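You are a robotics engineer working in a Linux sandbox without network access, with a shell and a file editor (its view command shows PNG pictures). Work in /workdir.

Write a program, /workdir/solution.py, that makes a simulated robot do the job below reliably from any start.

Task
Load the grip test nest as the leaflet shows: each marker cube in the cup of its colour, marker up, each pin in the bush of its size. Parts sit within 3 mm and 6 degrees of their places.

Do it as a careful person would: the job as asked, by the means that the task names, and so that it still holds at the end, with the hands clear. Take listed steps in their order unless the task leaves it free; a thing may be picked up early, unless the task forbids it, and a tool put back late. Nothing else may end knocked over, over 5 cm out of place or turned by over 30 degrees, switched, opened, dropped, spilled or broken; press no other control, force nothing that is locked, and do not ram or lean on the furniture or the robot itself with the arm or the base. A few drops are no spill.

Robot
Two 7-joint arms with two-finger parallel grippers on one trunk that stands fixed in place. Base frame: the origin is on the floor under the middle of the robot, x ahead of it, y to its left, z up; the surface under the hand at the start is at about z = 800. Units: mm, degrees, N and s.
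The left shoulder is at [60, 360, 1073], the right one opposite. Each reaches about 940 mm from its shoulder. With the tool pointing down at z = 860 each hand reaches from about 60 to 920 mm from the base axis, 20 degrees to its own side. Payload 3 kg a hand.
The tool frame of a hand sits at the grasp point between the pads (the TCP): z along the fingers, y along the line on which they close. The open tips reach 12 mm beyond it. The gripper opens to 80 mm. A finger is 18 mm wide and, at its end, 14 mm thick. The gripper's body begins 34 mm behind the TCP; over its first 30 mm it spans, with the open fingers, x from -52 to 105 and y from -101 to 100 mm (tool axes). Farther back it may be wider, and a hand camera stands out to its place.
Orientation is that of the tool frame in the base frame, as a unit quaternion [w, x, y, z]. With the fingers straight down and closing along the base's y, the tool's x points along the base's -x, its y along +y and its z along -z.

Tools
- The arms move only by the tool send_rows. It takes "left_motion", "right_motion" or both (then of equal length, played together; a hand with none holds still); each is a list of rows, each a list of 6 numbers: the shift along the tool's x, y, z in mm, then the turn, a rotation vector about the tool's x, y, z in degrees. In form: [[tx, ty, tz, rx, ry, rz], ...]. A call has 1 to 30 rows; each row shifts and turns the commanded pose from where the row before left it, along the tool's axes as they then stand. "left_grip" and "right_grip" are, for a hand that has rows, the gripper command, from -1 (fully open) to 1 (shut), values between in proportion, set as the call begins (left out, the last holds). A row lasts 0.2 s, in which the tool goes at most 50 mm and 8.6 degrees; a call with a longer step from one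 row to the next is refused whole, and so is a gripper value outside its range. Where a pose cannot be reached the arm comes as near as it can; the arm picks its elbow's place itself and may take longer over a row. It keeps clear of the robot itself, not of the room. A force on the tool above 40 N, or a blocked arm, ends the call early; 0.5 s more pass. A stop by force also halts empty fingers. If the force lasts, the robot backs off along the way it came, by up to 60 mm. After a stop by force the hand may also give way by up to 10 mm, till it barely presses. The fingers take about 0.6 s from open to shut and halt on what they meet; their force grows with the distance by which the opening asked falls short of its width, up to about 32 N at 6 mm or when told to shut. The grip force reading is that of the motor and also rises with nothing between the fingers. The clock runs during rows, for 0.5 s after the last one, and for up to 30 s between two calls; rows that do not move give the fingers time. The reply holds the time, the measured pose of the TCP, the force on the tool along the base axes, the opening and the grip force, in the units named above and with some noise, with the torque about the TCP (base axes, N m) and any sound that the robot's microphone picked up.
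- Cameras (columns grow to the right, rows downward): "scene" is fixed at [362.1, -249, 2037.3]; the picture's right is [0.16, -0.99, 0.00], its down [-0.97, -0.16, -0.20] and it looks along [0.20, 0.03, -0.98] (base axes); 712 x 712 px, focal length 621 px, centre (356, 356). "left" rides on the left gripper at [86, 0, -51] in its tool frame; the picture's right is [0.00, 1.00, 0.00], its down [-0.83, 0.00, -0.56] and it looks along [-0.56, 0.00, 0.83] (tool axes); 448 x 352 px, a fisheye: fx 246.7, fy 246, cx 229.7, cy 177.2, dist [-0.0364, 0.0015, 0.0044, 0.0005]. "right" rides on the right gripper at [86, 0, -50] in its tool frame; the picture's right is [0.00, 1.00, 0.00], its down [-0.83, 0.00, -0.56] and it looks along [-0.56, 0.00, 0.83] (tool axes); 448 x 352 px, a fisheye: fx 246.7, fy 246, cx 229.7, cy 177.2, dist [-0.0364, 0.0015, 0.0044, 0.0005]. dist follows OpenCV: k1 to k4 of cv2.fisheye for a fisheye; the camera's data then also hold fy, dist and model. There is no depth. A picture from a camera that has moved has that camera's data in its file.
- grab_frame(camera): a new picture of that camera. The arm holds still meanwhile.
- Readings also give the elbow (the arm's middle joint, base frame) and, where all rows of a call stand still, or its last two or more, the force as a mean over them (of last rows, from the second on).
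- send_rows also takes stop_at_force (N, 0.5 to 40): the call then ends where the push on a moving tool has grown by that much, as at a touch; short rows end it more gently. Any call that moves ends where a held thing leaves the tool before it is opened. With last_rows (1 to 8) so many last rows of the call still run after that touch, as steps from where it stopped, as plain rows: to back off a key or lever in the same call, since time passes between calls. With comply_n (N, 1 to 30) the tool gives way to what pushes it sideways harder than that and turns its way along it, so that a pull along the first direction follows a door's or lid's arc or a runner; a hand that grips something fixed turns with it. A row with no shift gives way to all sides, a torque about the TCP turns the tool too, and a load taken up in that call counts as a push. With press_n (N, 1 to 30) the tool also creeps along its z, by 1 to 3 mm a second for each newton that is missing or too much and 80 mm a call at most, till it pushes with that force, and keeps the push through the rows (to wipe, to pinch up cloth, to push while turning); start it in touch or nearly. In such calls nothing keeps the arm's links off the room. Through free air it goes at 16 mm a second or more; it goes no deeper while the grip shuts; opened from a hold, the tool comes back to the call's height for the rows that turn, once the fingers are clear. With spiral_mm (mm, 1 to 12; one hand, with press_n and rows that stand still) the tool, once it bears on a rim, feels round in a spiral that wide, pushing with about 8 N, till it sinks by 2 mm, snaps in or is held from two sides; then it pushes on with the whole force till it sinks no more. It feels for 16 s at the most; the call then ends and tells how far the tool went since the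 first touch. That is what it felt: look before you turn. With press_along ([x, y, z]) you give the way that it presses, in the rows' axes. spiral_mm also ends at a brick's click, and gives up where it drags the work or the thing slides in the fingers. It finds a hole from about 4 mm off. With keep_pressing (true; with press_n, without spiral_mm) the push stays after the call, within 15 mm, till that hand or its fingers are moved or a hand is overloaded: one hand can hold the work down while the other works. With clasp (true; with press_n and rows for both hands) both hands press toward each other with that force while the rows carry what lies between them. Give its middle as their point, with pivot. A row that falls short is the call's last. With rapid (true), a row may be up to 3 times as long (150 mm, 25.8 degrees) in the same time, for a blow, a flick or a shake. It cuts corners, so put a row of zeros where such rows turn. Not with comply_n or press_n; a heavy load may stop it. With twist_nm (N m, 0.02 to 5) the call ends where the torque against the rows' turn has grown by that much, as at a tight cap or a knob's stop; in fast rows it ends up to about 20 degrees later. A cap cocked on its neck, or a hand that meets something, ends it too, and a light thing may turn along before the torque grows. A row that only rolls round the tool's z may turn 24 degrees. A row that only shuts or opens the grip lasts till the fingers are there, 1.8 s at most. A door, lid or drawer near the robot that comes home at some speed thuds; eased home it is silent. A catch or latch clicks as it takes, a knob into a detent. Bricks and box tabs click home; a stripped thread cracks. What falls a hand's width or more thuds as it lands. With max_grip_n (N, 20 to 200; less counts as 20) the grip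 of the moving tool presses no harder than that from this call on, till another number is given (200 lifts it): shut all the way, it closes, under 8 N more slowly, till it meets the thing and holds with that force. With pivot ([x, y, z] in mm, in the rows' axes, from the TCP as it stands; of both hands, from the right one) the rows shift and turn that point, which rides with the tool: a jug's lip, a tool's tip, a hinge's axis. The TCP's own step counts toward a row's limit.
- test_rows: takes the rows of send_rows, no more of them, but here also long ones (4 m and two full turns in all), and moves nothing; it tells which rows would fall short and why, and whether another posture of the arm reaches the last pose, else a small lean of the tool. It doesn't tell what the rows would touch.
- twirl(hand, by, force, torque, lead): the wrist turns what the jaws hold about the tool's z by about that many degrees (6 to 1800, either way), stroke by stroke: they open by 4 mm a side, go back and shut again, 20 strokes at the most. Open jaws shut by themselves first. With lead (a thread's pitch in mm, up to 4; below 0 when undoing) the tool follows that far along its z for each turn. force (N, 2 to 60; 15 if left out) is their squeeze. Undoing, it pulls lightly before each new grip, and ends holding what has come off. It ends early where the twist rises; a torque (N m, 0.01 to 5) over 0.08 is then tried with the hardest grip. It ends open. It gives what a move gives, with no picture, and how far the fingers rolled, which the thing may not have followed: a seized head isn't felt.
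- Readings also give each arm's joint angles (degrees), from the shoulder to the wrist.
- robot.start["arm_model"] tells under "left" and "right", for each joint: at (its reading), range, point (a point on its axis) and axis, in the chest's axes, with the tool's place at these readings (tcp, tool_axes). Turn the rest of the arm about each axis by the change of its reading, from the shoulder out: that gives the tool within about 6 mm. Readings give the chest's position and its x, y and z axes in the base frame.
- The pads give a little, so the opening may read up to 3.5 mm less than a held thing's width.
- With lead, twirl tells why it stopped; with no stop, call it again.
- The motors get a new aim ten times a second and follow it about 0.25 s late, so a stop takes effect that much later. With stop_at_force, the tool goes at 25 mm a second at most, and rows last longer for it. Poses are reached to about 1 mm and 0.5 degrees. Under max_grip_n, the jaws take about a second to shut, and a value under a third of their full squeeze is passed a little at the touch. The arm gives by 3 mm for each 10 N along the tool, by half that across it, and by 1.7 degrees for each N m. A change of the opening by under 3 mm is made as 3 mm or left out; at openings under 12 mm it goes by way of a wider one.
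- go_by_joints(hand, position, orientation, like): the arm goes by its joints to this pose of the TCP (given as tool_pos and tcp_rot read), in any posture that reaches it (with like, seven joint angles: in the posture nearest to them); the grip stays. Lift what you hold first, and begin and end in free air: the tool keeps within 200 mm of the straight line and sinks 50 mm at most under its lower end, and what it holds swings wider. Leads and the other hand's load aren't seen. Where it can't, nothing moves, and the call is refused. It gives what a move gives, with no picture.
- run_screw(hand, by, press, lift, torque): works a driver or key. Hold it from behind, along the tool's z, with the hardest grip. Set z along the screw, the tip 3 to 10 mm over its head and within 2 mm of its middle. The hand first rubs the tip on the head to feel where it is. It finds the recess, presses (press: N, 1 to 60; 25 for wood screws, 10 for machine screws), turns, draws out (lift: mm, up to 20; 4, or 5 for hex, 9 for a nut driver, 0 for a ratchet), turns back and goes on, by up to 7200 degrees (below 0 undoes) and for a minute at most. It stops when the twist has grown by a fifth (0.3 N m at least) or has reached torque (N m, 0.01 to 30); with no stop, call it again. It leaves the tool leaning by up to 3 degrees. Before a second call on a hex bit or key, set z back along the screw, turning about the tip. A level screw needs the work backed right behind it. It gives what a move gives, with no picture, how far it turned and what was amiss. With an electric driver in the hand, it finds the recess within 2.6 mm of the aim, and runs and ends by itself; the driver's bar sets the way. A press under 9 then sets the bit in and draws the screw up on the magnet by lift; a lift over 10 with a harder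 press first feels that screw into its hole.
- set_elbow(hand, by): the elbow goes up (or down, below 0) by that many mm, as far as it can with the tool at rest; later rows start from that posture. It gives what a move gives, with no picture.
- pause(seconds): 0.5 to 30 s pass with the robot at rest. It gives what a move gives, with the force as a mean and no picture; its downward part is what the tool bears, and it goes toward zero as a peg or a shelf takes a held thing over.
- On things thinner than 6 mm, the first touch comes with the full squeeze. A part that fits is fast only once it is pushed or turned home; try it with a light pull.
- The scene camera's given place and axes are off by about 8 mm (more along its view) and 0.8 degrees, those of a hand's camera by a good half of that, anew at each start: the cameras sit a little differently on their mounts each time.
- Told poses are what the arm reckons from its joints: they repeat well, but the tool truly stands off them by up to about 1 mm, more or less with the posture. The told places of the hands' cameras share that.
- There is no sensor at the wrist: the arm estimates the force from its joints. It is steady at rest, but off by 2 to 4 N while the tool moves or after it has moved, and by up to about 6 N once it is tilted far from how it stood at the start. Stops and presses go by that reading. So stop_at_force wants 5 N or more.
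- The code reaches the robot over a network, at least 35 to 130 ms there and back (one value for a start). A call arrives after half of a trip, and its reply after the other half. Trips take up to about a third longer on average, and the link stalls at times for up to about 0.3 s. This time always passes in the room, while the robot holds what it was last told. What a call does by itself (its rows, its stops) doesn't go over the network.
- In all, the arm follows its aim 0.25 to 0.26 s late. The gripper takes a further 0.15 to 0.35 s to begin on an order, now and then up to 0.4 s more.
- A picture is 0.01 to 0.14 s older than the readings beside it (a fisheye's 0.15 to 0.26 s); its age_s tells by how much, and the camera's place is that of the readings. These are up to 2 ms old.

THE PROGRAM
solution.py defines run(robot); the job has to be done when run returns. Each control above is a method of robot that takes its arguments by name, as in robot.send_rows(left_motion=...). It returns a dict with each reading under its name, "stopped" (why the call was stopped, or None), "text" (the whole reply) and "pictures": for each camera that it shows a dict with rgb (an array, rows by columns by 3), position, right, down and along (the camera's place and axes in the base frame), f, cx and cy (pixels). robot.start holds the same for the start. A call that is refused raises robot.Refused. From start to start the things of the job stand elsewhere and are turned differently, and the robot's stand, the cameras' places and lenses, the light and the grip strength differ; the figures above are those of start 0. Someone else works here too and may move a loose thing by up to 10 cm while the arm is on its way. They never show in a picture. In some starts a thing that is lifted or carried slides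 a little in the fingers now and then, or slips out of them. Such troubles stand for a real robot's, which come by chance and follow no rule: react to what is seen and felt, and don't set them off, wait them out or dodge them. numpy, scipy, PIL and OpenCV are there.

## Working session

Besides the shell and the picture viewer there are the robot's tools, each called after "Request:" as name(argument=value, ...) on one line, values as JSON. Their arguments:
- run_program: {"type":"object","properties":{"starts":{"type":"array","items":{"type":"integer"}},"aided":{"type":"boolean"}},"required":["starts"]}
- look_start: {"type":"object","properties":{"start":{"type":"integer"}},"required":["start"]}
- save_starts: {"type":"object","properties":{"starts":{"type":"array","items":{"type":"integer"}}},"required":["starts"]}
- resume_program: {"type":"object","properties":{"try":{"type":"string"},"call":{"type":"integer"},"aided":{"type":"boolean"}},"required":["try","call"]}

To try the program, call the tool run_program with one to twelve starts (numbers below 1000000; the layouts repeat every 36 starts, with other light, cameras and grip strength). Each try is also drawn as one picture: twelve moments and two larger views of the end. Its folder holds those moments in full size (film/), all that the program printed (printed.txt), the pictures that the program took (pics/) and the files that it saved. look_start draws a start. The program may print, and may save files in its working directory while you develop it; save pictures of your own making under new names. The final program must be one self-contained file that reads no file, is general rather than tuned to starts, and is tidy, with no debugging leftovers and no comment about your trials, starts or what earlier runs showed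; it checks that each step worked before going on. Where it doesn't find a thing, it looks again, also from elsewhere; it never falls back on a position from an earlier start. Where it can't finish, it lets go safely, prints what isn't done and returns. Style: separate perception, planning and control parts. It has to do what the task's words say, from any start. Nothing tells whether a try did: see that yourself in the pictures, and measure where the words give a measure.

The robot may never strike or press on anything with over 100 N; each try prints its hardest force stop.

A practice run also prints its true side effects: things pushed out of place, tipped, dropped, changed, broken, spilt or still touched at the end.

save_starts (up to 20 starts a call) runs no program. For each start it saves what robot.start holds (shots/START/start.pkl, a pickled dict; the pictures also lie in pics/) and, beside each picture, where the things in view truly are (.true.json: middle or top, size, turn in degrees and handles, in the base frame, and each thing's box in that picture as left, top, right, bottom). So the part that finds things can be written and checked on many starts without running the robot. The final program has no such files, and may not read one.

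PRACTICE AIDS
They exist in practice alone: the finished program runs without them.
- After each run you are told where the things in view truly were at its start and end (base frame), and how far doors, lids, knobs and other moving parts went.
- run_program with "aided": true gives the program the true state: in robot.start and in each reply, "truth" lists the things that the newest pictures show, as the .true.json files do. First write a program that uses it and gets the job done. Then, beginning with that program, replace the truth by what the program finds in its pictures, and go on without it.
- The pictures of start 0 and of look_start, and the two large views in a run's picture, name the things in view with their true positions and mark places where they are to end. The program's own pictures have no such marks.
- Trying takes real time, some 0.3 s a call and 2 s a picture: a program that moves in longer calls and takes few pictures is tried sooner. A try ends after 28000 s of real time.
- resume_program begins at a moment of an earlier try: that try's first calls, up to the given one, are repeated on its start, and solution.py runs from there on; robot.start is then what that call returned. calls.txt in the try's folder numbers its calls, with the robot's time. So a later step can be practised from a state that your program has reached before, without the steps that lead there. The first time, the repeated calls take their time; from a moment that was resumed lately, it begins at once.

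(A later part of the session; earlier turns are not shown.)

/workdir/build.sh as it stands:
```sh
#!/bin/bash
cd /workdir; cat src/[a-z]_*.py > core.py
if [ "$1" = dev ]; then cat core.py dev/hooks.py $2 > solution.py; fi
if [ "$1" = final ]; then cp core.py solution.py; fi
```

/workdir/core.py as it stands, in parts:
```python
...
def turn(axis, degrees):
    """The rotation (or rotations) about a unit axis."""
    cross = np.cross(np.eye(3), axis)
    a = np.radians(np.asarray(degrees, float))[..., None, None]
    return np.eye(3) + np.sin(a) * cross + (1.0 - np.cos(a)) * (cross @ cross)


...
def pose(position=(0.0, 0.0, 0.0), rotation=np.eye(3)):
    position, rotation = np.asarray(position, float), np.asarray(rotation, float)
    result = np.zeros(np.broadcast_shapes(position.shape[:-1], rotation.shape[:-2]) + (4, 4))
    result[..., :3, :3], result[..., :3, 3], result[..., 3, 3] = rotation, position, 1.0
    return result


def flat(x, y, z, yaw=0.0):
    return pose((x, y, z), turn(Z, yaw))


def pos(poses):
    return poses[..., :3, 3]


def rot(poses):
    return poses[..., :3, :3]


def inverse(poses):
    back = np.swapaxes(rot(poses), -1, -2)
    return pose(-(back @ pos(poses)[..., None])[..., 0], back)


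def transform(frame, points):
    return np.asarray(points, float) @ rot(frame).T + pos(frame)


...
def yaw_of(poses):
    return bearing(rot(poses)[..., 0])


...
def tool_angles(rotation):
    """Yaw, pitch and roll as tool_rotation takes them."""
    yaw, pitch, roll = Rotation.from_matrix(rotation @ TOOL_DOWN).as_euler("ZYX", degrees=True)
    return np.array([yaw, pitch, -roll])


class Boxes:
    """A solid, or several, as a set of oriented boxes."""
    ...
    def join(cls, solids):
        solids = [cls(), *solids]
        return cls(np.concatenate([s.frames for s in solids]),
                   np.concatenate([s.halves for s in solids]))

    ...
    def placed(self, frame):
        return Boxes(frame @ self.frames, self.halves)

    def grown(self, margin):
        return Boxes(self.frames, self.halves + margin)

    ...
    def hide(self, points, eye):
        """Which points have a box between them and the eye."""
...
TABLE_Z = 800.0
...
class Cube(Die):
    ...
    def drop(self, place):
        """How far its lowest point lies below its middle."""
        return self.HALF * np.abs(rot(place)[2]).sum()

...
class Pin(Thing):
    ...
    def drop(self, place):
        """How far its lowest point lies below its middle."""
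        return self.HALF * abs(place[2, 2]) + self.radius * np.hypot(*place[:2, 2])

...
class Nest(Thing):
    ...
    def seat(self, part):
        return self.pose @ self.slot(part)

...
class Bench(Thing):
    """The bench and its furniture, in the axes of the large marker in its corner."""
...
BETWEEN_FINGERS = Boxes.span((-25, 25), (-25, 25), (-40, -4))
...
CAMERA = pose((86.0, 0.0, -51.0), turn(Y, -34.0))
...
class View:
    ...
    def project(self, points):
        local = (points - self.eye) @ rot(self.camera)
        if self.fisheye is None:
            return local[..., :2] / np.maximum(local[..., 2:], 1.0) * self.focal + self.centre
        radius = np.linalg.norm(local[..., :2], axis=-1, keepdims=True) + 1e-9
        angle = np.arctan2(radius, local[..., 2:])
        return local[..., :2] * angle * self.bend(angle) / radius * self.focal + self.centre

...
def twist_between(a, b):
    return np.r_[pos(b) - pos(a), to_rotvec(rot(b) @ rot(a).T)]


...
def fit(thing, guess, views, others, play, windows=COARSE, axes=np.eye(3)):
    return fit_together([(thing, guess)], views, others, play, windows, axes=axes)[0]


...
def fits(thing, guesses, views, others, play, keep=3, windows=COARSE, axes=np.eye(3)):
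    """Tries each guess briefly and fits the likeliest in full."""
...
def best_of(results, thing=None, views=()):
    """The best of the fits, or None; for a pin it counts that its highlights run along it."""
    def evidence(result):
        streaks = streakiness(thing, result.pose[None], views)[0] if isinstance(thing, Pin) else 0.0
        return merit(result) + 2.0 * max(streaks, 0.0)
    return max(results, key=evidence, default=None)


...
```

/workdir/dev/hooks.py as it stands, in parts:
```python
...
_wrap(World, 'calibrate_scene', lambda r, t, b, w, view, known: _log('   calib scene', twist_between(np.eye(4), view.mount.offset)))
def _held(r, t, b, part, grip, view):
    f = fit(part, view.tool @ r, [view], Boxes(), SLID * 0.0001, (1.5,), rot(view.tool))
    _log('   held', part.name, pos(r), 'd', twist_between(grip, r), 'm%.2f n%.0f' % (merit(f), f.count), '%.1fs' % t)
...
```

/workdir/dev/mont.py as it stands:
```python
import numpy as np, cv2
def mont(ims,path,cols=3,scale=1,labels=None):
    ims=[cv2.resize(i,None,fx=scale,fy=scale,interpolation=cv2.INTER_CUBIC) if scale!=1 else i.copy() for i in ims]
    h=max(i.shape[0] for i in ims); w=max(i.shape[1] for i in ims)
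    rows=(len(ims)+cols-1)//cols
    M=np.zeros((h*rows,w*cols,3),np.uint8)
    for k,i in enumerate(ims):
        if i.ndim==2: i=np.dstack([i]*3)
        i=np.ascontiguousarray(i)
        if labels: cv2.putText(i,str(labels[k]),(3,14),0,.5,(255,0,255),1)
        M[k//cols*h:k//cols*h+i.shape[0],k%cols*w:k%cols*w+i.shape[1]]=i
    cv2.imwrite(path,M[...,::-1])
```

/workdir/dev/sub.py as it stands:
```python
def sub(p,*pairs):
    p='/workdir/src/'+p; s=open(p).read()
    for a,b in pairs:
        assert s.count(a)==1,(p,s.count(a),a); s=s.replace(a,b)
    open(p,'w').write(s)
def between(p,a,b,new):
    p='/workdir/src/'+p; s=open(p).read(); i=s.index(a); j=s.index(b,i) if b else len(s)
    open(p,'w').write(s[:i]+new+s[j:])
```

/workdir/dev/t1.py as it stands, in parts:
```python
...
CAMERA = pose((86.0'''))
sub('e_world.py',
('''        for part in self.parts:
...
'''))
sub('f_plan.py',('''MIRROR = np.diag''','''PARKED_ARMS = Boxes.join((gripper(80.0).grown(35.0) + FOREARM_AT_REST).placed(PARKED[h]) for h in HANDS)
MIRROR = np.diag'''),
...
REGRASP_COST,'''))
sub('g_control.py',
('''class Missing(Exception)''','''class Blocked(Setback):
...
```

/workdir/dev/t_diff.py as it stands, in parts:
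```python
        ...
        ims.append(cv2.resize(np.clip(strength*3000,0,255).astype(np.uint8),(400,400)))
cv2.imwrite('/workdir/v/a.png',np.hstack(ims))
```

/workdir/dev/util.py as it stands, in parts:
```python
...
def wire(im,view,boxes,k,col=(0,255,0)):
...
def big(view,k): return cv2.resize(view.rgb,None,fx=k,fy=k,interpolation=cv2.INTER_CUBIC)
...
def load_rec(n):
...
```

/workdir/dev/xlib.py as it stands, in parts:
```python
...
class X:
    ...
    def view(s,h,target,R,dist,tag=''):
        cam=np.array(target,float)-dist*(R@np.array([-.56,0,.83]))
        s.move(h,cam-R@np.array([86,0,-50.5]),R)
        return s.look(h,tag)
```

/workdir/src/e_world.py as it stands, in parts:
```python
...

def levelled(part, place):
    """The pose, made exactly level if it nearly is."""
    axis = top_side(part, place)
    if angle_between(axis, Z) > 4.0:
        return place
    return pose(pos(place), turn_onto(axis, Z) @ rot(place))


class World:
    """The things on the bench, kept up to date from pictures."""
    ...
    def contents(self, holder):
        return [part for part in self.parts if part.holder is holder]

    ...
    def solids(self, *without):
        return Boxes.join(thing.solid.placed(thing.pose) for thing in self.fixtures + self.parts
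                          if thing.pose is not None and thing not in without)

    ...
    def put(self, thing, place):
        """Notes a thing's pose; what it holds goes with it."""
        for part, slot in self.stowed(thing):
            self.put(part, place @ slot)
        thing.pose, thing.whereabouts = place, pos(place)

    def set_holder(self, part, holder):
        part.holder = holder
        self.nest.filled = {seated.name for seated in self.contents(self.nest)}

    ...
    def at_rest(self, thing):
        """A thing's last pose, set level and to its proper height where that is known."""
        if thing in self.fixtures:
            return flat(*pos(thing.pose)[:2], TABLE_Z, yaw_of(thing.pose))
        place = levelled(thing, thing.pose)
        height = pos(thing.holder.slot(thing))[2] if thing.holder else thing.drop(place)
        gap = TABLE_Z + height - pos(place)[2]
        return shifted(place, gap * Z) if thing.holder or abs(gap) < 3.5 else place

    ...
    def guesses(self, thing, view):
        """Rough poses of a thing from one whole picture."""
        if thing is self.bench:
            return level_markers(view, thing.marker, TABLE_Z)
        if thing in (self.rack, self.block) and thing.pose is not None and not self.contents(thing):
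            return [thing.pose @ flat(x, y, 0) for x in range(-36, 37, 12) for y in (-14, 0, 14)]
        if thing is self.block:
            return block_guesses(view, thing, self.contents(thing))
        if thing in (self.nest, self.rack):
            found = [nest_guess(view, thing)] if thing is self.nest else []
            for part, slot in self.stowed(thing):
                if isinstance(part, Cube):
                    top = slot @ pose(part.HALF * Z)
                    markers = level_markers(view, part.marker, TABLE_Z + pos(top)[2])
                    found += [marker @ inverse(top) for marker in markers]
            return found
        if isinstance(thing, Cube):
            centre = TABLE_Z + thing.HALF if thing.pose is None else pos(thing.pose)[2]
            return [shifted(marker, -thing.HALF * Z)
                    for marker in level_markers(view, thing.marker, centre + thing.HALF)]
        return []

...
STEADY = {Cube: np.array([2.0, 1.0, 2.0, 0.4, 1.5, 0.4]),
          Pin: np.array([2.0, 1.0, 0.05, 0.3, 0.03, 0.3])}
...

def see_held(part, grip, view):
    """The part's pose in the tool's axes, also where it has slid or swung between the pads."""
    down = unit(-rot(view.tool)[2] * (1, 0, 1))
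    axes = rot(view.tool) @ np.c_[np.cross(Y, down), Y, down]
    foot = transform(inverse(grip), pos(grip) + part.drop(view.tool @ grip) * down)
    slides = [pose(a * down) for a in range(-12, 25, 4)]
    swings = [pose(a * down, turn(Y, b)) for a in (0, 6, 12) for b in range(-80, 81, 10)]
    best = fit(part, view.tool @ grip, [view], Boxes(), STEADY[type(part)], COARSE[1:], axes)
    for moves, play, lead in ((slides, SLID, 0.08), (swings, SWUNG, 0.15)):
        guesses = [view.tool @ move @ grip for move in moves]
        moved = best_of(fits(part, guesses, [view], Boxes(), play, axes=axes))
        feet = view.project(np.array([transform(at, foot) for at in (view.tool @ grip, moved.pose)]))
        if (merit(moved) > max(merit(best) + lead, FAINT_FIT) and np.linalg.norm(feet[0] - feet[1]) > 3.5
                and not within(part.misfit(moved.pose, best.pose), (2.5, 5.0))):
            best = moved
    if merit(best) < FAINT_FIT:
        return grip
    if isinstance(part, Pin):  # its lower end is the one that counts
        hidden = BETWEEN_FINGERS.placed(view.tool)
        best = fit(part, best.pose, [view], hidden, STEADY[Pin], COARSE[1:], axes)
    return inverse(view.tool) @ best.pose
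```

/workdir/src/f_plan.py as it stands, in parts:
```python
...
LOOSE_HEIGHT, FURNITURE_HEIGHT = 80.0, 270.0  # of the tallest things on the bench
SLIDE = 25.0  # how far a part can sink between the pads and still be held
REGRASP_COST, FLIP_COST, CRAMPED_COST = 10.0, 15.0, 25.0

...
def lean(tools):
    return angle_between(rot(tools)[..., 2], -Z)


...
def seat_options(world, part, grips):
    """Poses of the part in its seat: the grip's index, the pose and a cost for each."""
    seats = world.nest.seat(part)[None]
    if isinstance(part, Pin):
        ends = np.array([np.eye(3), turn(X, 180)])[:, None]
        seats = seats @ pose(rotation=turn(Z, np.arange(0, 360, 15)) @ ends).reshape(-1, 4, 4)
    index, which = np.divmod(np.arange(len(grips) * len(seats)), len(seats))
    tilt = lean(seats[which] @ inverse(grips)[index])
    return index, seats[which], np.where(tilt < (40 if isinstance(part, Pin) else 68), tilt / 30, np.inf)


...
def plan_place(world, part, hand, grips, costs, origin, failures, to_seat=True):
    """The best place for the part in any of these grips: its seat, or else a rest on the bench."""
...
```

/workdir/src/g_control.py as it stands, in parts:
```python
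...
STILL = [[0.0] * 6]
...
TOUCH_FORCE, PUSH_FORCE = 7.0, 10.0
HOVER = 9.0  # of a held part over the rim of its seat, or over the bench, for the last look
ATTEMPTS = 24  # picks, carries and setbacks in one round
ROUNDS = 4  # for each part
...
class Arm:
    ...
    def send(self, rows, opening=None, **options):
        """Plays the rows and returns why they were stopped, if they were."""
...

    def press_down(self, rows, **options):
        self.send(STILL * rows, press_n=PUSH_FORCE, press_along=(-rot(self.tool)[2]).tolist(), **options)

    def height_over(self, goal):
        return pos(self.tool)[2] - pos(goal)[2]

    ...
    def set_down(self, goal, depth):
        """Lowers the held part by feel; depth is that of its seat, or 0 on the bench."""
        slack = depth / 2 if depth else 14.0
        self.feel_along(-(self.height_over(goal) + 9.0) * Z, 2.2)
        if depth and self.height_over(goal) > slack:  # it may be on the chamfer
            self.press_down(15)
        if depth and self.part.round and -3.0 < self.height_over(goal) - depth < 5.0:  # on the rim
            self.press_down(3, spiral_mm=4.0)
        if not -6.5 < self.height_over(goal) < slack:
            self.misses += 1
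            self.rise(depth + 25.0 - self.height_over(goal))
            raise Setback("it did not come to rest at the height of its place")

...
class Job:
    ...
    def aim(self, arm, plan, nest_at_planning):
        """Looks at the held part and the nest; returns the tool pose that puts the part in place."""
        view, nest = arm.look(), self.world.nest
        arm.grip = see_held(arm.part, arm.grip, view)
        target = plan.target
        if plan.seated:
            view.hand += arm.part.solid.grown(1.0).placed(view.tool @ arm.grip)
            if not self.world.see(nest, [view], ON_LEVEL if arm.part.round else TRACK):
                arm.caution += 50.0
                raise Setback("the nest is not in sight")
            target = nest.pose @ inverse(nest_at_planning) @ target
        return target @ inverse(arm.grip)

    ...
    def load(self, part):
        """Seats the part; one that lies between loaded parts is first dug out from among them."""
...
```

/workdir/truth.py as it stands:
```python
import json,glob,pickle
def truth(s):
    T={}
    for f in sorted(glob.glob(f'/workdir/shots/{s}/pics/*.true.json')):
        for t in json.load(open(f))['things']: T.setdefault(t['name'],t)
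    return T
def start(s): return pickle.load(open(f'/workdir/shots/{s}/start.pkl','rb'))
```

Request:
run_program(starts=[0])

```text
start 0: the program ran to its end; ended at 116 s after 89 calls; force stops 0; side effects: none; picture: runs/015_start0/film.png
truly, at the start (base frame, mm): grip test nest middle [617.0, -294.0, 827.0], turned -102.0 degrees; blue marker cube middle [707.0, -745.0, 819.0], turned -93.0 degrees; green marker cube middle [480.0, 24.0, 827.0], turned -88.0 degrees; orange marker cube middle [546.0, 27.0, 827.0], turned -88.0 degrees; red marker cube middle [478.0, 90.0, 827.0], turned -89.0 degrees; yellow marker cube middle [544.0, 93.0, 827.0], turned -89.0 degrees; copper pin middle [779.0, 248.0, 836.0], turned -118.0 degrees; steel pin middle [799.0, 286.0, 836.0], turned -118.0 degrees; brass pin middle [818.0, 323.0, 836.0], turned -118.0 degrees; chequered calibration board middle [555.0, 285.0, 807.0], turned -86.0 degrees; blank sheet middle [642.0, -278.0, 800.0], its own corners [[493.0, -173.0, 800.0], [493.0, -383.0, 800.0], [790.0, -383.0, 800.0], [790.0, -173.0, 800.0]], 100% lying open; parts scale tare button middle [514.0, 435.0, 819.0], slid to -0.0 (shut 0.0, open 2.0); parts scale middle [600.0, 490.0, 809.0], turned -90.0 degrees; pin block middle [799.0, 286.0, 815.0], turned -118.0 degrees; cube rack middle [513.0, 26.0, 811.0], turned -88.0 degrees; red stop button middle [885.0, 195.0, 870.0], slid to 0.0 (shut 0.0, open 8.0)
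truly, at the end (base frame, mm): grip test nest middle [617.0, -294.0, 827.0], turned -102.0 degrees; blue marker cube middle [707.0, -744.0, 819.0], turned -94.0 degrees; green marker cube middle [480.0, 24.0, 827.0], turned -88.0 degrees; orange marker cube middle [546.0, 27.0, 827.0], turned -88.0 degrees; red marker cube middle [478.0, 90.0, 827.0], turned -89.0 degrees; yellow marker cube middle [544.0, 93.0, 827.0], turned -89.0 degrees; copper pin middle [779.0, 248.0, 836.0], turned -118.0 degrees; steel pin middle [799.0, 286.0, 836.0], turned -118.0 degrees; brass pin middle [818.0, 323.0, 836.0], turned -118.0 degrees; pick area sheet middle [743.0, -825.0, 800.0], its own corners [[600.0, -712.0, 800.0], [589.0, -922.0, 800.0], [885.0, -938.0, 801.0], [897.0, -729.0, 800.0]], 100% lying open; drop area sheet middle [637.0, -551.0, 800.0], its own corners [[488.0, -446.0, 800.0], [488.0, -656.0, 800.0], [785.0, -656.0, 800.0], [785.0, -446.0, 800.0]], 100% lying open; marker sheet middle [838.0, -605.0, 800.0], its own corners [[789.0, -553.0, 800.0], [789.0, -657.0, 800.0], [887.0, -657.0, 800.0], [887.0, -553.0, 800.0]], 100% lying open; parts scale tare button middle [514.0, 435.0, 819.0], slid to -0.0 (shut 0.0, open 2.0); parts scale middle [600.0, 490.0, 809.0], turned -90.0 degrees
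truly, parts that move: parts scale tare button slides from 0 (shut) to 2 (open) mm: -0 at the start, -0 to -0 on the way, -0 at the end; red stop button slides from 0 (shut) to 8 (open) mm: 0 at the start, 0 to 0 on the way, 0 at the end; console power switch turns from -12 (shut) to 12 (open) degrees: 12 at the start, 12 to 12 on the way, 12 at the end; calibrate button slides from 0 (shut) to 3 (open) mm: -0 at the start, -0 to -0 on the way, -0 at the end; scan button slides from 0 (shut) to 3 (open) mm: -0 at the start, -0 to -0 on the way, -0 at the end; clear button slides from 0 (shut) to 3 (open) mm: -0 at the start, -0 to -0 on the way, -0 at the end
way 1 eye z 826 pitch -35 pushed 21.2 face from eye line 10.9 turn -4.7 model gap -3.6 before -23.3
way -1 eye z 826 pitch -35 pushed 19.7 face from eye line 12.8 turn 3.9 model gap -1.6 before -20.9
setback the way is out of the right arm's reach
way -1 eye z 852 pitch -23 pushed 0.2 face from eye line -9.5 turn 0.0 model gap 2.1 before 2.0
setback the way is out of the right arm's reach
```

```bash
cd /workdir/dev && export OMP_NUM_THREADS=1 OPENBLAS_NUM_THREADS=1 && cat > e.py <<'E'
from sub import *
sub('e_world.py',
("def see_held(part, grip, view):","def see_held(part, grip, view, others):"),
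("    best = fit(part, view.tool @ grip, [view], Boxes(), STEADY","    best = fit(part, view.tool @ grip, [view], others, STEADY"),
("best_of(fits(part, guesses, [view], Boxes(), play, axes=axes))","best_of(fits(part, guesses, [view], others, play, axes=axes))"),
("        hidden = BETWEEN_FINGERS.placed(view.tool)\n","        hidden = others + BETWEEN_FINGERS.placed(view.tool)\n"),
("""                    found += [marker @ inverse(top) for marker in markers]
            return found
""","""                    found += [marker @ inverse(top) for marker in markers]
            return [on_table(place) for place in found]
"""),
("""            return flat(*pos(thing.pose)[:2], TABLE_Z, yaw_of(thing.pose))
""","""            return on_table(thing.pose)
"""),
("""def levelled(part, place):""","""def on_table(place):
    return flat(*pos(place)[:2], TABLE_Z, yaw_of(place))


def levelled(part, place):"""),
("return [thing.pose @ flat(x, y, 0) for","return [on_table(thing.pose) @ flat(x, y, 0) for"),
)
sub('g_control.py',
("see_held(arm.part, arm.grip, view)","see_held(arm.part, arm.grip, view, self.world.solids().grown(2.0))"),
("""        if depth and self.part.round and -3.0 < self.height_over(goal) - depth < 5.0:  # on the rim
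            self.press_down(3, spiral_mm=4.0)
""",""),
("""    def press_down(self, rows, **options):
        self.send(STILL * rows, press_n=PUSH_FORCE, press_along=(-rot(self.tool)[2]).tolist(), **options)
""","""    def press_down(self):
        self.send(STILL * 15, press_n=PUSH_FORCE, press_along=(-rot(self.tool)[2]).tolist())
"""),
("self.press_down(15)","self.press_down()"),
("HOVER = 9.0  # of a held part over the rim of its seat, or over the bench, for the last look\n",""),
)
sub('f_plan.py',
("SLIDE = 25.0","HOVER = 9.0  # of a held part over the rim of its seat, or over the bench, for the last look\nSLIDE = 25.0"),
("REGRASP_COST, FLIP_COST, CRAMPED_COST = 10.0, 15.0, 25.0","BLIND_COST, REGRASP_COST, FLIP_COST, CRAMPED_COST = 5.0, 10.0, 15.0, 25.0"),
("""    tilt = lean(seats[which] @ inverse(grips)[index])
    return index, seats[which], np.where(tilt < (40 if isinstance(part, Pin) else 68), tilt / 30, np.inf)
""","""    tools = seats[which] @ inverse(grips)[index]
    costs = np.where(lean(tools) < (40 if isinstance(part, Pin) else 68), lean(tools) / 30, np.inf)
    depth, usable = world.nest.depth(part), np.isfinite(costs)
    mouth = pos(seats[0]) + (depth - part.HALF + 1.0) * Z
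    eyes = pos(tools[usable] @ CAMERA) + (depth + HOVER) * Z
    loaded = Boxes.join(other.solid.placed(other.pose) for other in world.contents(world.nest))
    costs[usable] += BLIND_COST * loaded.hide(eyes, mouth)
    return index, seats[which], costs
"""),
)
E
python e.py && cd .. && sed -i 's/def _held(r, t, b, part, grip, view):/def _held(r, t, b, part, grip, view, others):/; s/f = fit(part, view.tool @ r, \[view\], Boxes(), SLID/f = fit(part, view.tool @ r, [view], others, SLID/' dev/hooks.py && ./build.sh dev && cd dev && cat > t_h4.py <<'E'
from util import *
V=pickle.load(open('/tmp/h3.pkl','rb'))
w=World(); w.put(w.nest,flat(781.5,-319,800,-81.4))
for p in w.parts[:7]: w.put(p,w.nest.seat(p)); w.set_holder(p,w.nest)
p=w.parts[7]; p.holder=None
grip=pose([4.41,0.18,12.96], turn(Y,22))
print(rot(V[898].tool@grip)[:,2])
for n in (898,900,903,905,920,945):
    g=see_held(p,grip,V[n],w.solids().grown(2.0)); print(n,pos(g),twist_between(grip,g))
w.put(w.bench,flat(933.24,-658.68,800,-89.9)); w.put(w.rack,flat(764,-17,800,-85)); 
for q in w.parts[:7]: w.put(q,w.nest.seat(q))
p.pose=None
pl=plan_place(w,p,'right',grip[None],np.zeros(1),np.array([560,-60,880.]),[]); print(pl.cost,pl.seated,tool_angles(rot(pl.target@inverse(grip))))
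E
timeout 100 python t_h4.py
```

```text
[-0.    0.01 -1.  ]
898 [ 4.46  0.18 12.9 ] [ 0.05  0.   -0.06 -0.04  0.    0.02]
900 [ 4.14  0.24 18.24] [-0.27  0.06  5.28 -0.04 -0.    0.02]
903 [ 4.53  0.18 12.88] [ 0.12 -0.   -0.08 -0.03  0.    0.01]
905 [ 2.32  0.23 13.79] [-2.09  0.05  0.83 -0.05  0.    0.02]
920 [ 2.53  0.24 13.69] [-1.88  0.06  0.73 -0.06  0.    0.02]
945 [ 5.4   0.23 21.22] [ 0.99  0.05  8.26 -0.08  0.    0.03]
1.3416651060102993 True [ 38.6 -22.   -0. ]
```

```bash
cd /workdir/dev && export OMP_NUM_THREADS=1 OPENBLAS_NUM_THREADS=1 && cat > e.py <<'E'
from sub import *
sub('e_world.py',
("""    foot = transform(inverse(grip), pos(grip) + part.drop(view.tool @ grip) * down)
""","""    foot = transform(inverse(grip), pos(grip) + part.drop(view.tool @ grip) * down)
    if isinstance(part, Pin) and others.hide(transform(view.tool @ grip, [foot]), view.eye)[0]:
        return grip
"""))
E
python e.py && ../build.sh dev && timeout 100 python t_h4.py; grep -n "held\|INJECT\|SETBACK\|PLAN\|PLACE" ../runs/013_start2/log.txt | sed -n '1,200p' | grep -n -i "brass\|steel" | cut -c1-170
```

```text
[-0.    0.01 -1.  ]
898 [ 4.46  0.18 12.9 ] [ 0.05  0.   -0.06 -0.04  0.    0.02]
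900 [ 4.41  0.18 12.96] [0. 0. 0. 0. 0. 0.]
903 [ 4.53  0.18 12.88] [ 0.12 -0.   -0.08 -0.03  0.    0.01]
905 [ 4.41  0.18 12.96] [0. 0. 0. 0. 0. 0.]
920 [ 4.41  0.18 12.96] [0. 0. 0. 0. 0. 0.]
945 [ 4.41  0.18 12.96] [0. 0. 0. 0. 0. 0.]
1.3416651060102993 True [ 38.6 -22.   -0. ]
61:512:PLAN steel left seat=False cost 10.5 open 25 0.3s
62:521:PLACE steel seat=False cost 10.1 [ 460. -100.  830.] y-105.0 t0.0
65:547:PLAN steel left seat=False cost 24.6 open 25 0.3s
67:573:PLAN steel left seat=False cost 30.5 open 25 0.3s
68:581:PLACE steel seat=False cost 27.7 [ 460.  -100.   806.5] y130.0 t90.0
69:584:INJECT drop steel block [730.  293.  891.2]
71:602:PLAN steel none 0.9s
72:627:PLAN steel none 0.7s
73:628:PLAN steel none 0.7s
74:629:PLAN steel none 0.8s
75:630:PLAN steel none 0.8s
76:631:PLAN steel none 0.6s
77:632:PLAN steel none 0.6s
78:633:PLAN steel none 0.7s
79:641:PLAN steel none 0.7s
80:672:PLAN steel none 1.1s
81:696:PLAN steel none 1.0s
82:697:PLAN steel none 0.9s
83:698:PLAN steel none 0.9s
84:699:PLAN steel none 0.9s
85:700:PLAN steel none 0.9s
86:701:PLAN steel none 1.1s
87:702:PLAN steel none 1.1s
88:710:PLAN steel none 1.1s
89:725:PLAN steel right seat=True cost 4.0 open 25 0.4s
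90:932:PLAN brass left seat=False cost 10.3 open 29 0.3s
91:941:PLACE brass seat=False cost 10.1 [ 460. -100.  830.] y-135.1 t0.0
92:944:INJECT drop brass block [736.7 336.2 944.5]
94:962:PLAN brass left seat=False cost 14.2 open 29 0.2s
96:986:PLAN brass left seat=False cost 16.9 open 29 0.4s
97:995:PLACE brass seat=False cost 12.3 [ 460. -100.  830.] y-106.5 t180.0
98:998:   held brass [-12.97  -0.23  -2.34] d [-8.92 -0.23 -9.2   0.08  0.   -0.06] m0.50 n6 0.9s
99:999:PLACE brass seat=False cost 32.5 [ 460.  -160.   808.5] y-69.9 t90.0
100:1002:   held brass [-12.97  -0.21  -2.34] d [ 0.    0.02  0.   -0.01 -0.    0.01] m0.50 n6 0.7s
101:1007:PLAN brass left seat=False cost 19.5 open 29 0.5s
102:1015:PLACE brass seat=False cost 12.4 [ 460. -180.  830.] y6.5 t0.0
103:1018:   held brass [ 2.94 -0.37  9.19] d [12.52 -0.37 -5.26 -0.24  0.01 -0.58] m0.56 n24 1.0s
104:1019:PLACE brass seat=False cost 29.7 [ 460.  -180.   808.5] y-69.4 t90.0
105:1022:   held brass [ 2.36 -0.18  9.42] d [-0.59  0.19  0.23 -0.1   0.01 -0.24] m0.57 n27 1.0s
106:1027:PLAN brass left seat=False cost 19.5 open 29 0.5s
107:1035:PLACE brass seat=False cost 12.4 [ 460. -180.  830.] y6.5 t0.0
108:1038:   held brass [-8.96 -0.21 13.95] d [-0.04 -0.21 -0.09 -0.21  0.   -0.51] m0.62 n26 0.7s
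109:1043:PLAN brass right seat=True cost 0.1 open 29 0.6s
110:1053:PLACE brass seat=True cost 0.1 [ 826.61 -335.89  837.94] y-6.1 t0.0
111:1056:   held brass [-0.55  0.69 13.29] d [-0.19  0.69 -0.    0.09  0.    0.  ] m0.67 n34 0.7s
112:1060:   held brass [-0.1   0.78 13.3 ] d [ 0.46  0.09  0.    0.11 -0.    0.  ] m0.58 n30 0.7s
```

```bash
cd /workdir/dev && export OMP_NUM_THREADS=1 OPENBLAS_NUM_THREADS=1 && sed -n '975,1045p' ../runs/013_start2/log.txt | cut -c1-170 | grep -v "^#.* q \[" ; sed -n '990,1000p;1012,1019p' ../runs/013_start2/log.txt | cut -c1-120 | grep "^#"
```

```text
   sight rack 1 [618.46  30.7  800.  ] y-68.0 t0.0 m0.88 n186 d [-0.21 -0.57  0.07  0.    0.   -0.9 ] 0.1s
   sight pin block 1 [793.81 290.65 800.  ] y-83.0 t0.0 m0.77 n88 d [-0.18 -1.98  0.01 -0.    0.   -1.  ] 0.0s
   LEADS [[780.0, 353.0], [733.0, 338.0], [788.0, 334.0], [631.0, 217.0], [815.0, 297.0], [614.0, 294.0], [620.0, 103.0], [644.0, 55.0]]
#816 pic left
#819 pic left
#822 pic left
   sight pin block 3 [793.88 292.29 799.97] y-82.1 t0.0 m0.74 n193 d [-0.11 -0.34 -0.02 -0.    0.   -0.1 ] 0.1s
   DISCOVER brass [779.79 352.77 818.  ] 3 True [730.8  342.56 818.05] y101.7 t111.1 m0.93 None 3.3s
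PLAN brass left seat=False cost 16.9 open 29 0.4s
#826 pic left
   sight brass 1 [730.01 343.58 819.47] y101.8 t111.1 m0.89 n51 d [-0.79  1.02  1.42  0.05 -0.01  0.14] 0.1s
PLACE brass seat=False cost 12.3 [ 460. -100.  830.] y-106.5 t180.0
#833 pic left
   held brass [-12.97  -0.23  -2.34] d [-8.92 -0.23 -9.2   0.08  0.   -0.06] m0.50 n6 0.9s
PLACE brass seat=False cost 32.5 [ 460.  -160.   808.5] y-69.9 t90.0
#836 pic left
   held brass [-12.97  -0.21  -2.34] d [ 0.    0.02  0.   -0.01 -0.    0.01] m0.50 n6 0.7s
PLAN brass left seat=False cost 19.5 open 29 0.5s
#843 pic left
   sight brass 1 [ 457.91 -161.19  808.27] y-69.2 t90.0 m0.47 n36 d [-2.09 -1.19 -0.23 -0.01  0.02  0.67] 0.1s
PLACE brass seat=False cost 12.4 [ 460. -180.  830.] y6.5 t0.0
#850 pic left
   held brass [ 2.94 -0.37  9.19] d [12.52 -0.37 -5.26 -0.24  0.01 -0.58] m0.56 n24 1.0s
PLACE brass seat=False cost 29.7 [ 460.  -180.   808.5] y-69.4 t90.0
#853 pic left
   held brass [ 2.36 -0.18  9.42] d [-0.59  0.19  0.23 -0.1   0.01 -0.24] m0.57 n27 1.0s
PLAN brass left seat=False cost 19.5 open 29 0.5s
#860 pic left
   sight brass 1 [ 462.06 -179.64  808.4 ] y-69.4 t90.0 m0.81 n59 d [ 2.06  0.36 -0.1  -0.01  0.04 -0.03] 0.0s
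PLACE brass seat=False cost 12.4 [ 460. -180.  830.] y6.5 t0.0
#867 pic left
   held brass [-8.96 -0.21 13.95] d [-0.04 -0.21 -0.09 -0.21  0.   -0.51] m0.62 n26 0.7s
PLAN brass right seat=True cost 0.1 open 29 0.6s
#827 1544s l 6 [729.9, 343.1, 854.7] [-169.9   30.1    0.1] w 29.1 F [0.3, 0.8, 2.2] q [   4   33   -7  116  -42    1 -1
#828 1546s l 10 [730.1, 343.4, 826.7] [-169.9   30.1    0.1] w 29.1 F [2.7, 2.9, 3.9] q [   6   37  -10  115  -43   -2 -
#829 1548s l 6 [730.3, 343.4, 826.6] [-169.7   29.6   -0.2] w 16.4 F [1.2, 3.2, 3.2] q [   5   37   -9  115  -43   -1 -1
#830 1550s l 5 [730.0, 343.8, 862.7] [-169.7   29.6   -0.2] w 16.4 F [1.9, 1.7, 0.5] q [   1   32   -4  116  -42    3 -1
#832 1556s l 27 [454.5, -98.4, 929.0] [-19.8 -39.1  -0.3] w 16.4 F [0.3, 2.8, 0.7] q [111  31 -58 136   6  -3  39]   
#833 pic left
#835 1561s l 16 [450.8, -163.5, 914.6] [19.8 51.4 -0.1] w 16.4 F [-0.6, 0.2, -0.7] q [ 56  47 -21  79  55  95  41]   
#845 1581s l 10 [444.6, -166.4, 818.3] [ 20.4 -22.   -0. ] w 28.6 F [-0.4, -0.2, 3.2] q [ 97  48 -42 107  14  33  74] ['
#846 1584s l 6 [444.5, -166.6, 818.4] [ 20.4 -21.9  -0. ] w 16.4 F [-0.1, -0.4, 3.2] q [ 97  48 -42 107  14  33  74] ['l
#847 1585s l 5 [444.2, -166.3, 854.2] [ 20.4 -22.   -0.1] w 16.4 F [2.0, 1.0, 2.5] q [100  45 -45 108  14  36  74]   
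#849 1590s l 21 [458.6, -170.1, 942.9] [99.9 68.1  0.2] w 16.4 F [1.2, 4.0, 0.0] q [ 72  23 -24 121 131  44  37]   
#850 pic left
```

```bash
cd /workdir/dev && export OMP_NUM_THREADS=1 OPENBLAS_NUM_THREADS=1 && cat > t_h3.py <<'E'
from util import *
V,M=load_rec((13,2))
keep={n:V[n] for n in (826,833,836,843,850,853,860,867)}
pickle.dump(keep,open('/tmp/h5.pkl','wb'))
ims=[]
for n in (826,833,836,843,850,867):
    im=V[n].rgb.copy(); cv2.putText(im,str(n),(10,340),0,0.8,(255,0,255),2); ims.append(im)
cv2.imwrite('/workdir/v/a.png',np.vstack([np.hstack(ims[i:i+3]) for i in (0,3)])[...,::-1])
E
timeout 200 python t_h3.py
```

```text
(no output)
```

View /workdir/v/a.png

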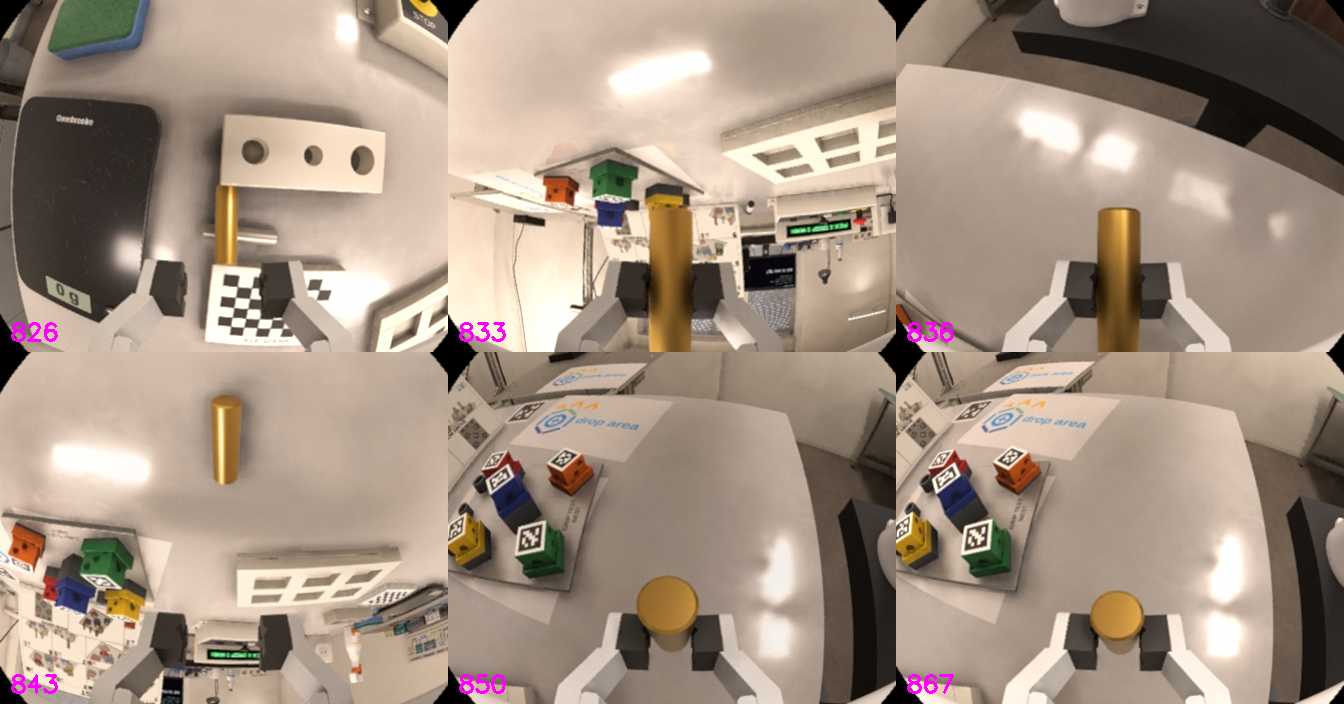

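```bash
cd /workdir && ls shots | tr '\n' ' ' && ls shots/0 shots/0/pics 2>/dev/null; cat truth.py; python - <<'E'
import json,glob
f=sorted(glob.glob('/workdir/shots/0/**/*scene.true.json',recursive=True))[0]
d=json.load(open(f))
for t in (d if isinstance(d,list) else d.get('things',d)):
    print({k:v for k,v in t.items() if k!='box'} if isinstance(t,dict) else t)
E
```

```text
0 1 10 11 12 13 14 15 16 17 18 19 2 20 21 22 23 24 25 26 27 28 29 3 30 31 32 33 34 35 4 5 6 7 8 9 shots/0:
pics
start.pkl

shots/0/pics:
000_left.json
000_left.png
000_left.true.json
000_right.json
000_right.png
000_right.true.json
000_scene.json
000_scene.png
000_scene.true.json
import json,glob,pickle
def truth(s):
    T={}
    for f in sorted(glob.glob(f'/workdir/shots/{s}/pics/*.true.json')):
        for t in json.load(open(f))['things']: T.setdefault(t['name'],t)
    return T
def start(s): return pickle.load(open(f'/workdir/shots/{s}/start.pkl','rb'))
{'name': 'grip test nest', 'centre': [617.0, -294.0, 827.0], 'size': [196.0, 250.0, 54.0], 'yaw': -102.0, 'tilt': 0, 'foot_top_z': [800.0, 854.0]}
{'name': 'blue marker cube', 'centre': [707.0, -745.0, 819.0], 'size': [38.0, 38.0, 38.0], 'yaw': -93.0, 'tilt': 0, 'foot_top_z': [800.0, 838.0]}
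{'name': 'green marker cube', 'centre': [480.0, 24.0, 827.0], 'size': [38.0, 38.0, 38.0], 'yaw': -88.0, 'tilt': 0, 'foot_top_z': [808.0, 846.0]}
{'name': 'orange marker cube', 'centre': [546.0, 27.0, 827.0], 'size': [38.0, 38.0, 38.0], 'yaw': -88.0, 'tilt': 0, 'foot_top_z': [808.0, 846.0]}
{'name': 'red marker cube', 'centre': [478.0, 90.0, 827.0], 'size': [38.0, 38.0, 38.0], 'yaw': -89.0, 'tilt': 0, 'foot_top_z': [808.0, 846.0]}
{'name': 'yellow marker cube', 'centre': [544.0, 93.0, 827.0], 'size': [38.0, 38.0, 38.0], 'yaw': -89.0, 'tilt': 0, 'foot_top_z': [808.0, 846.0]}
{'name': 'copper pin', 'centre': [779.0, 248.0, 836.0], 'size': [21.0, 21.0, 60.0], 'yaw': -118.0, 'tilt': 0, 'foot_top_z': [806.0, 866.0]}
{'name': 'steel pin', 'centre': [799.0, 286.0, 836.0], 'size': [13.0, 13.0, 60.0], 'yaw': -118.0, 'tilt': 0, 'foot_top_z': [806.0, 866.0]}
{'name': 'brass pin', 'centre': [818.0, 323.0, 836.0], 'size': [17.0, 17.0, 60.0], 'yaw': -118.0, 'tilt': 0, 'foot_top_z': [806.0, 866.0]}
{'name': 'chequered calibration board', 'centre': [555.0, 285.0, 807.0], 'size': [120.0, 90.0, 15.0], 'yaw': -86.0, 'tilt': 0, 'foot_top_z': [800.0, 815.0]}
{'name': 'blank sheet', 'centre': [642.0, -278.0, 800.0], 'corners': [[790.0, -383.0, 800.0], [790.0, -173.0, 800.0], [493.0, -173.0, 800.0], [493.0, -383.0, 800.0]], 'top_z': 801.0, 'own_corners': [[493.0, -173.0, 800.0], [493.0, -383.0, 800.0], [790.0, -383.0, 800.0], [790.0, -173.0, 800.0]], 'lies_open': 1.0}
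{'name': 'parts scale tare button', 'centre': [514.0, 435.0, 819.0], 'handles': [[514.0, 435.0, 821.0]], 'moves': 'slides', 'axis': [0.0, 0.0, -1.0], 'now': -0.0, 'shut_open': [0.0, 2.0]}
{'name': 'parts scale', 'centre': [600.0, 490.0, 809.0], 'size': [170.0, 220.0, 18.0], 'yaw': -90.0, 'tilt': 0, 'foot_top_z': [800.0, 818.0]}
{'name': 'pin block', 'centre': [799.0, 286.0, 815.0], 'size': [130.0, 50.0, 30.0], 'yaw': -118.0, 'tilt': 0, 'foot_top_z': [800.0, 830.0]}
{'name': 'cube rack', 'centre': [513.0, 26.0, 811.0], 'size': [220.0, 154.0, 22.0], 'yaw': -88.0, 'tilt': 0, 'foot_top_z': [800.0, 822.0]}
{'name': 'red stop button', 'centre': [885.0, 195.0, 870.0], 'handles': [[885.0, 195.0, 879.0]], 'moves': 'slides', 'axis': [0.0, 0.0, -1.0], 'now': 0.0, 'shut_open': [0.0, 8.0]}
```

```bash
cd /workdir/dev && export OMP_NUM_THREADS=1 OPENBLAS_NUM_THREADS=1 && python - <<'E'
from util import *
import collections
D=collections.defaultdict(list)
for s in range(36):
    T=truth(s); b=np.array(T['blue marker cube']['centre'])
    for n,t in T.items():
        if 'cube' in n or 'pin' in n or 'nest' in n: continue
        D[n].append((tuple((np.array(t['centre'])-b*(1,1,0)).tolist()),tuple(t.get('size',())),t.get('yaw')))
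for n,v in D.items(): print(n,len(v),collections.Counter(v).most_common(3))
E
grep -h "sight bench [23]" ../runs/0{08,09,10,11,13,14}*/log.txt | head -30; grep -h "blue marker" ../runs/014*/printed.txt | head -2
```

```text
chequered calibration board 35 [(((-152.0, 1030.0, 807.0), (120.0, 90.0, 15.0), -86.0), 35)]
blank sheet 36 [(((-65.0, 467.0, 800.0), (), None), 36)]
parts scale tare button 36 [(((-193.0, 1180.0, 819.0), (), None), 36)]
parts scale 35 [(((-107.0, 1235.0, 809.0), (170.0, 220.0, 18.0), -90.0), 35)]
red stop button 16 [(((178.0, 940.0, 870.0), (), None), 16)]
drop area sheet 5 [(((-70.0, 194.0, 800.0), (), None), 5)]
console power switch 2 [(((175.0, 755.0, 853.0), (), None), 2)]
clear button 1 [(((171.0, 809.0, 852.0), (), None), 1)]
sponge 5 [(((83.0, 1245.0, 816.0), (), None), 5)]
scan button 1 [(((171.0, 885.0, 852.0), (), None), 1)]
   sight bench 3 [ 832.51 -705.27  800.  ] y-90.1 t0.0 m0.85 n117 d [ 2.4  20.16 -0.    0.    0.   -0.19] 0.1s
   sight bench 3 [ 834.93 -605.16  800.  ] y-89.3 t0.0 m0.94 n141 d [-0.78  8.   -0.   -0.    0.   -0.63] 0.1s
   sight bench 3 [ 937.42 -652.68  800.  ] y-89.4 t0.0 m0.74 n112 d [  2.58 -23.36  -0.    -0.     0.     0.72] 0.1s
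   sight bench 3 [ 833.87 -607.59  800.  ] y-89.9 t0.0 m0.96 n144 d [ 10.59 -12.84   0.    -0.     0.    -0.71] 0.1s
   sight bench 3 [ 832.84 -707.53  800.  ] y-90.0 t0.0 m0.94 n141 d [-3.94 -6.93 -0.   -0.    0.    0.13] 0.1s
   sight bench 3 [ 931.35 -605.26  800.  ] y-90.7 t0.0 m0.86 n38 d [43.36 14.25 -0.   -0.   -0.    0.28] 0.1s
   sight bench 3 [ 837.68 -603.52  800.  ] y-89.4 t0.0 m0.93 n131 d [ 0.15 24.45 -0.   -0.    0.   -0.09] 0.2s
   sight bench 3 [ 834.87 -706.99  800.  ] y-89.9 t0.0 m0.94 n141 d [-1.91 -6.4  -0.   -0.    0.    0.23] 0.0s
   sight bench 3 [ 929.9  -606.53  800.  ] y-91.0 t0.0 m0.87 n41 d [41.92 12.99 -0.   -0.   -0.    0.02] 0.1s
   sight bench 3 [ 933.25 -659.6   800.  ] y-90.3 t0.0 m0.95 n143 d [14.24  3.31  0.   -0.    0.   -0.68] 0.0s
   sight bench 3 [ 931.44 -603.99  800.  ] y-90.0 t0.0 m0.92 n133 d [ 24.35 -11.91  -0.     0.     0.    -0.1 ] 0.1s
   sight bench 3 [ 884.64 -655.12  800.  ] y-89.9 t0.0 m0.92 n125 d [-8.61 -3.02 -0.   -0.    0.   -0.34] 0.1s
   sight bench 3 [ 882.39 -606.36  800.01] y-90.0 t0.0 m0.89 n123 d [-18.54  -0.51   0.01   0.     0.    -0.18] 0.1s
```

```bash
cd /workdir/dev && export OMP_NUM_THREADS=1 OPENBLAS_NUM_THREADS=1 && grep -h "sight bench" ../runs/014_start112/log.txt | sed -n '2,4p' && cat > t_f.py <<'E'
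from util import *
V,M=load_rec((14,112))
sc=[n for n in V if V[n].cam=='scene']; v=V[sc[-1]]
B=flat(757+126.5,-745+139,800,-90)
im=wire(big(v,4),v,Bench.solid.placed(B),4)
q=(v.project(transform(B,[[-1230,300,100],[-430,-400,0]]))*4).astype(int); print(q)
x0,x1=max(q[:,0].min()-20,0),q[:,0].max()+100; y0,y1=max(q[:,1].min()-100,0),q[:,1].max()
cv2.imwrite('/workdir/v/a.png',im[y0:y1,x0:x1,::-1]); print(im[y0:y1,x0:x1].shape)
pickle.dump({n:V[n] for n in V if V[n].cam!='scene' or n==sc[-1]},open('/tmp/f.pkl','wb'))
E
timeout 100 python t_f.py
```

```text
   sight bench 3 [ 882.39 -606.36  800.01] y-90.0 t0.0 m0.89 n123 d [-18.54  -0.51   0.01   0.     0.    -0.18] 0.1s
   sight bench 1 [ 882.96 -606.04  800.  ] y-90.2 t0.0 m0.92 n72 d [ 0.57  0.32 -0.01 -0.   -0.   -0.16] 0.0s
   sight bench 1 [ 882.96 -606.04  800.  ] y-90.2 t0.0 m0.92 n72 d [ 0.57  0.31 -0.01 -0.   -0.   -0.16] 0.0s
[[ 195  421]
 [1520 1693]]
(1372, 1445, 3)
```

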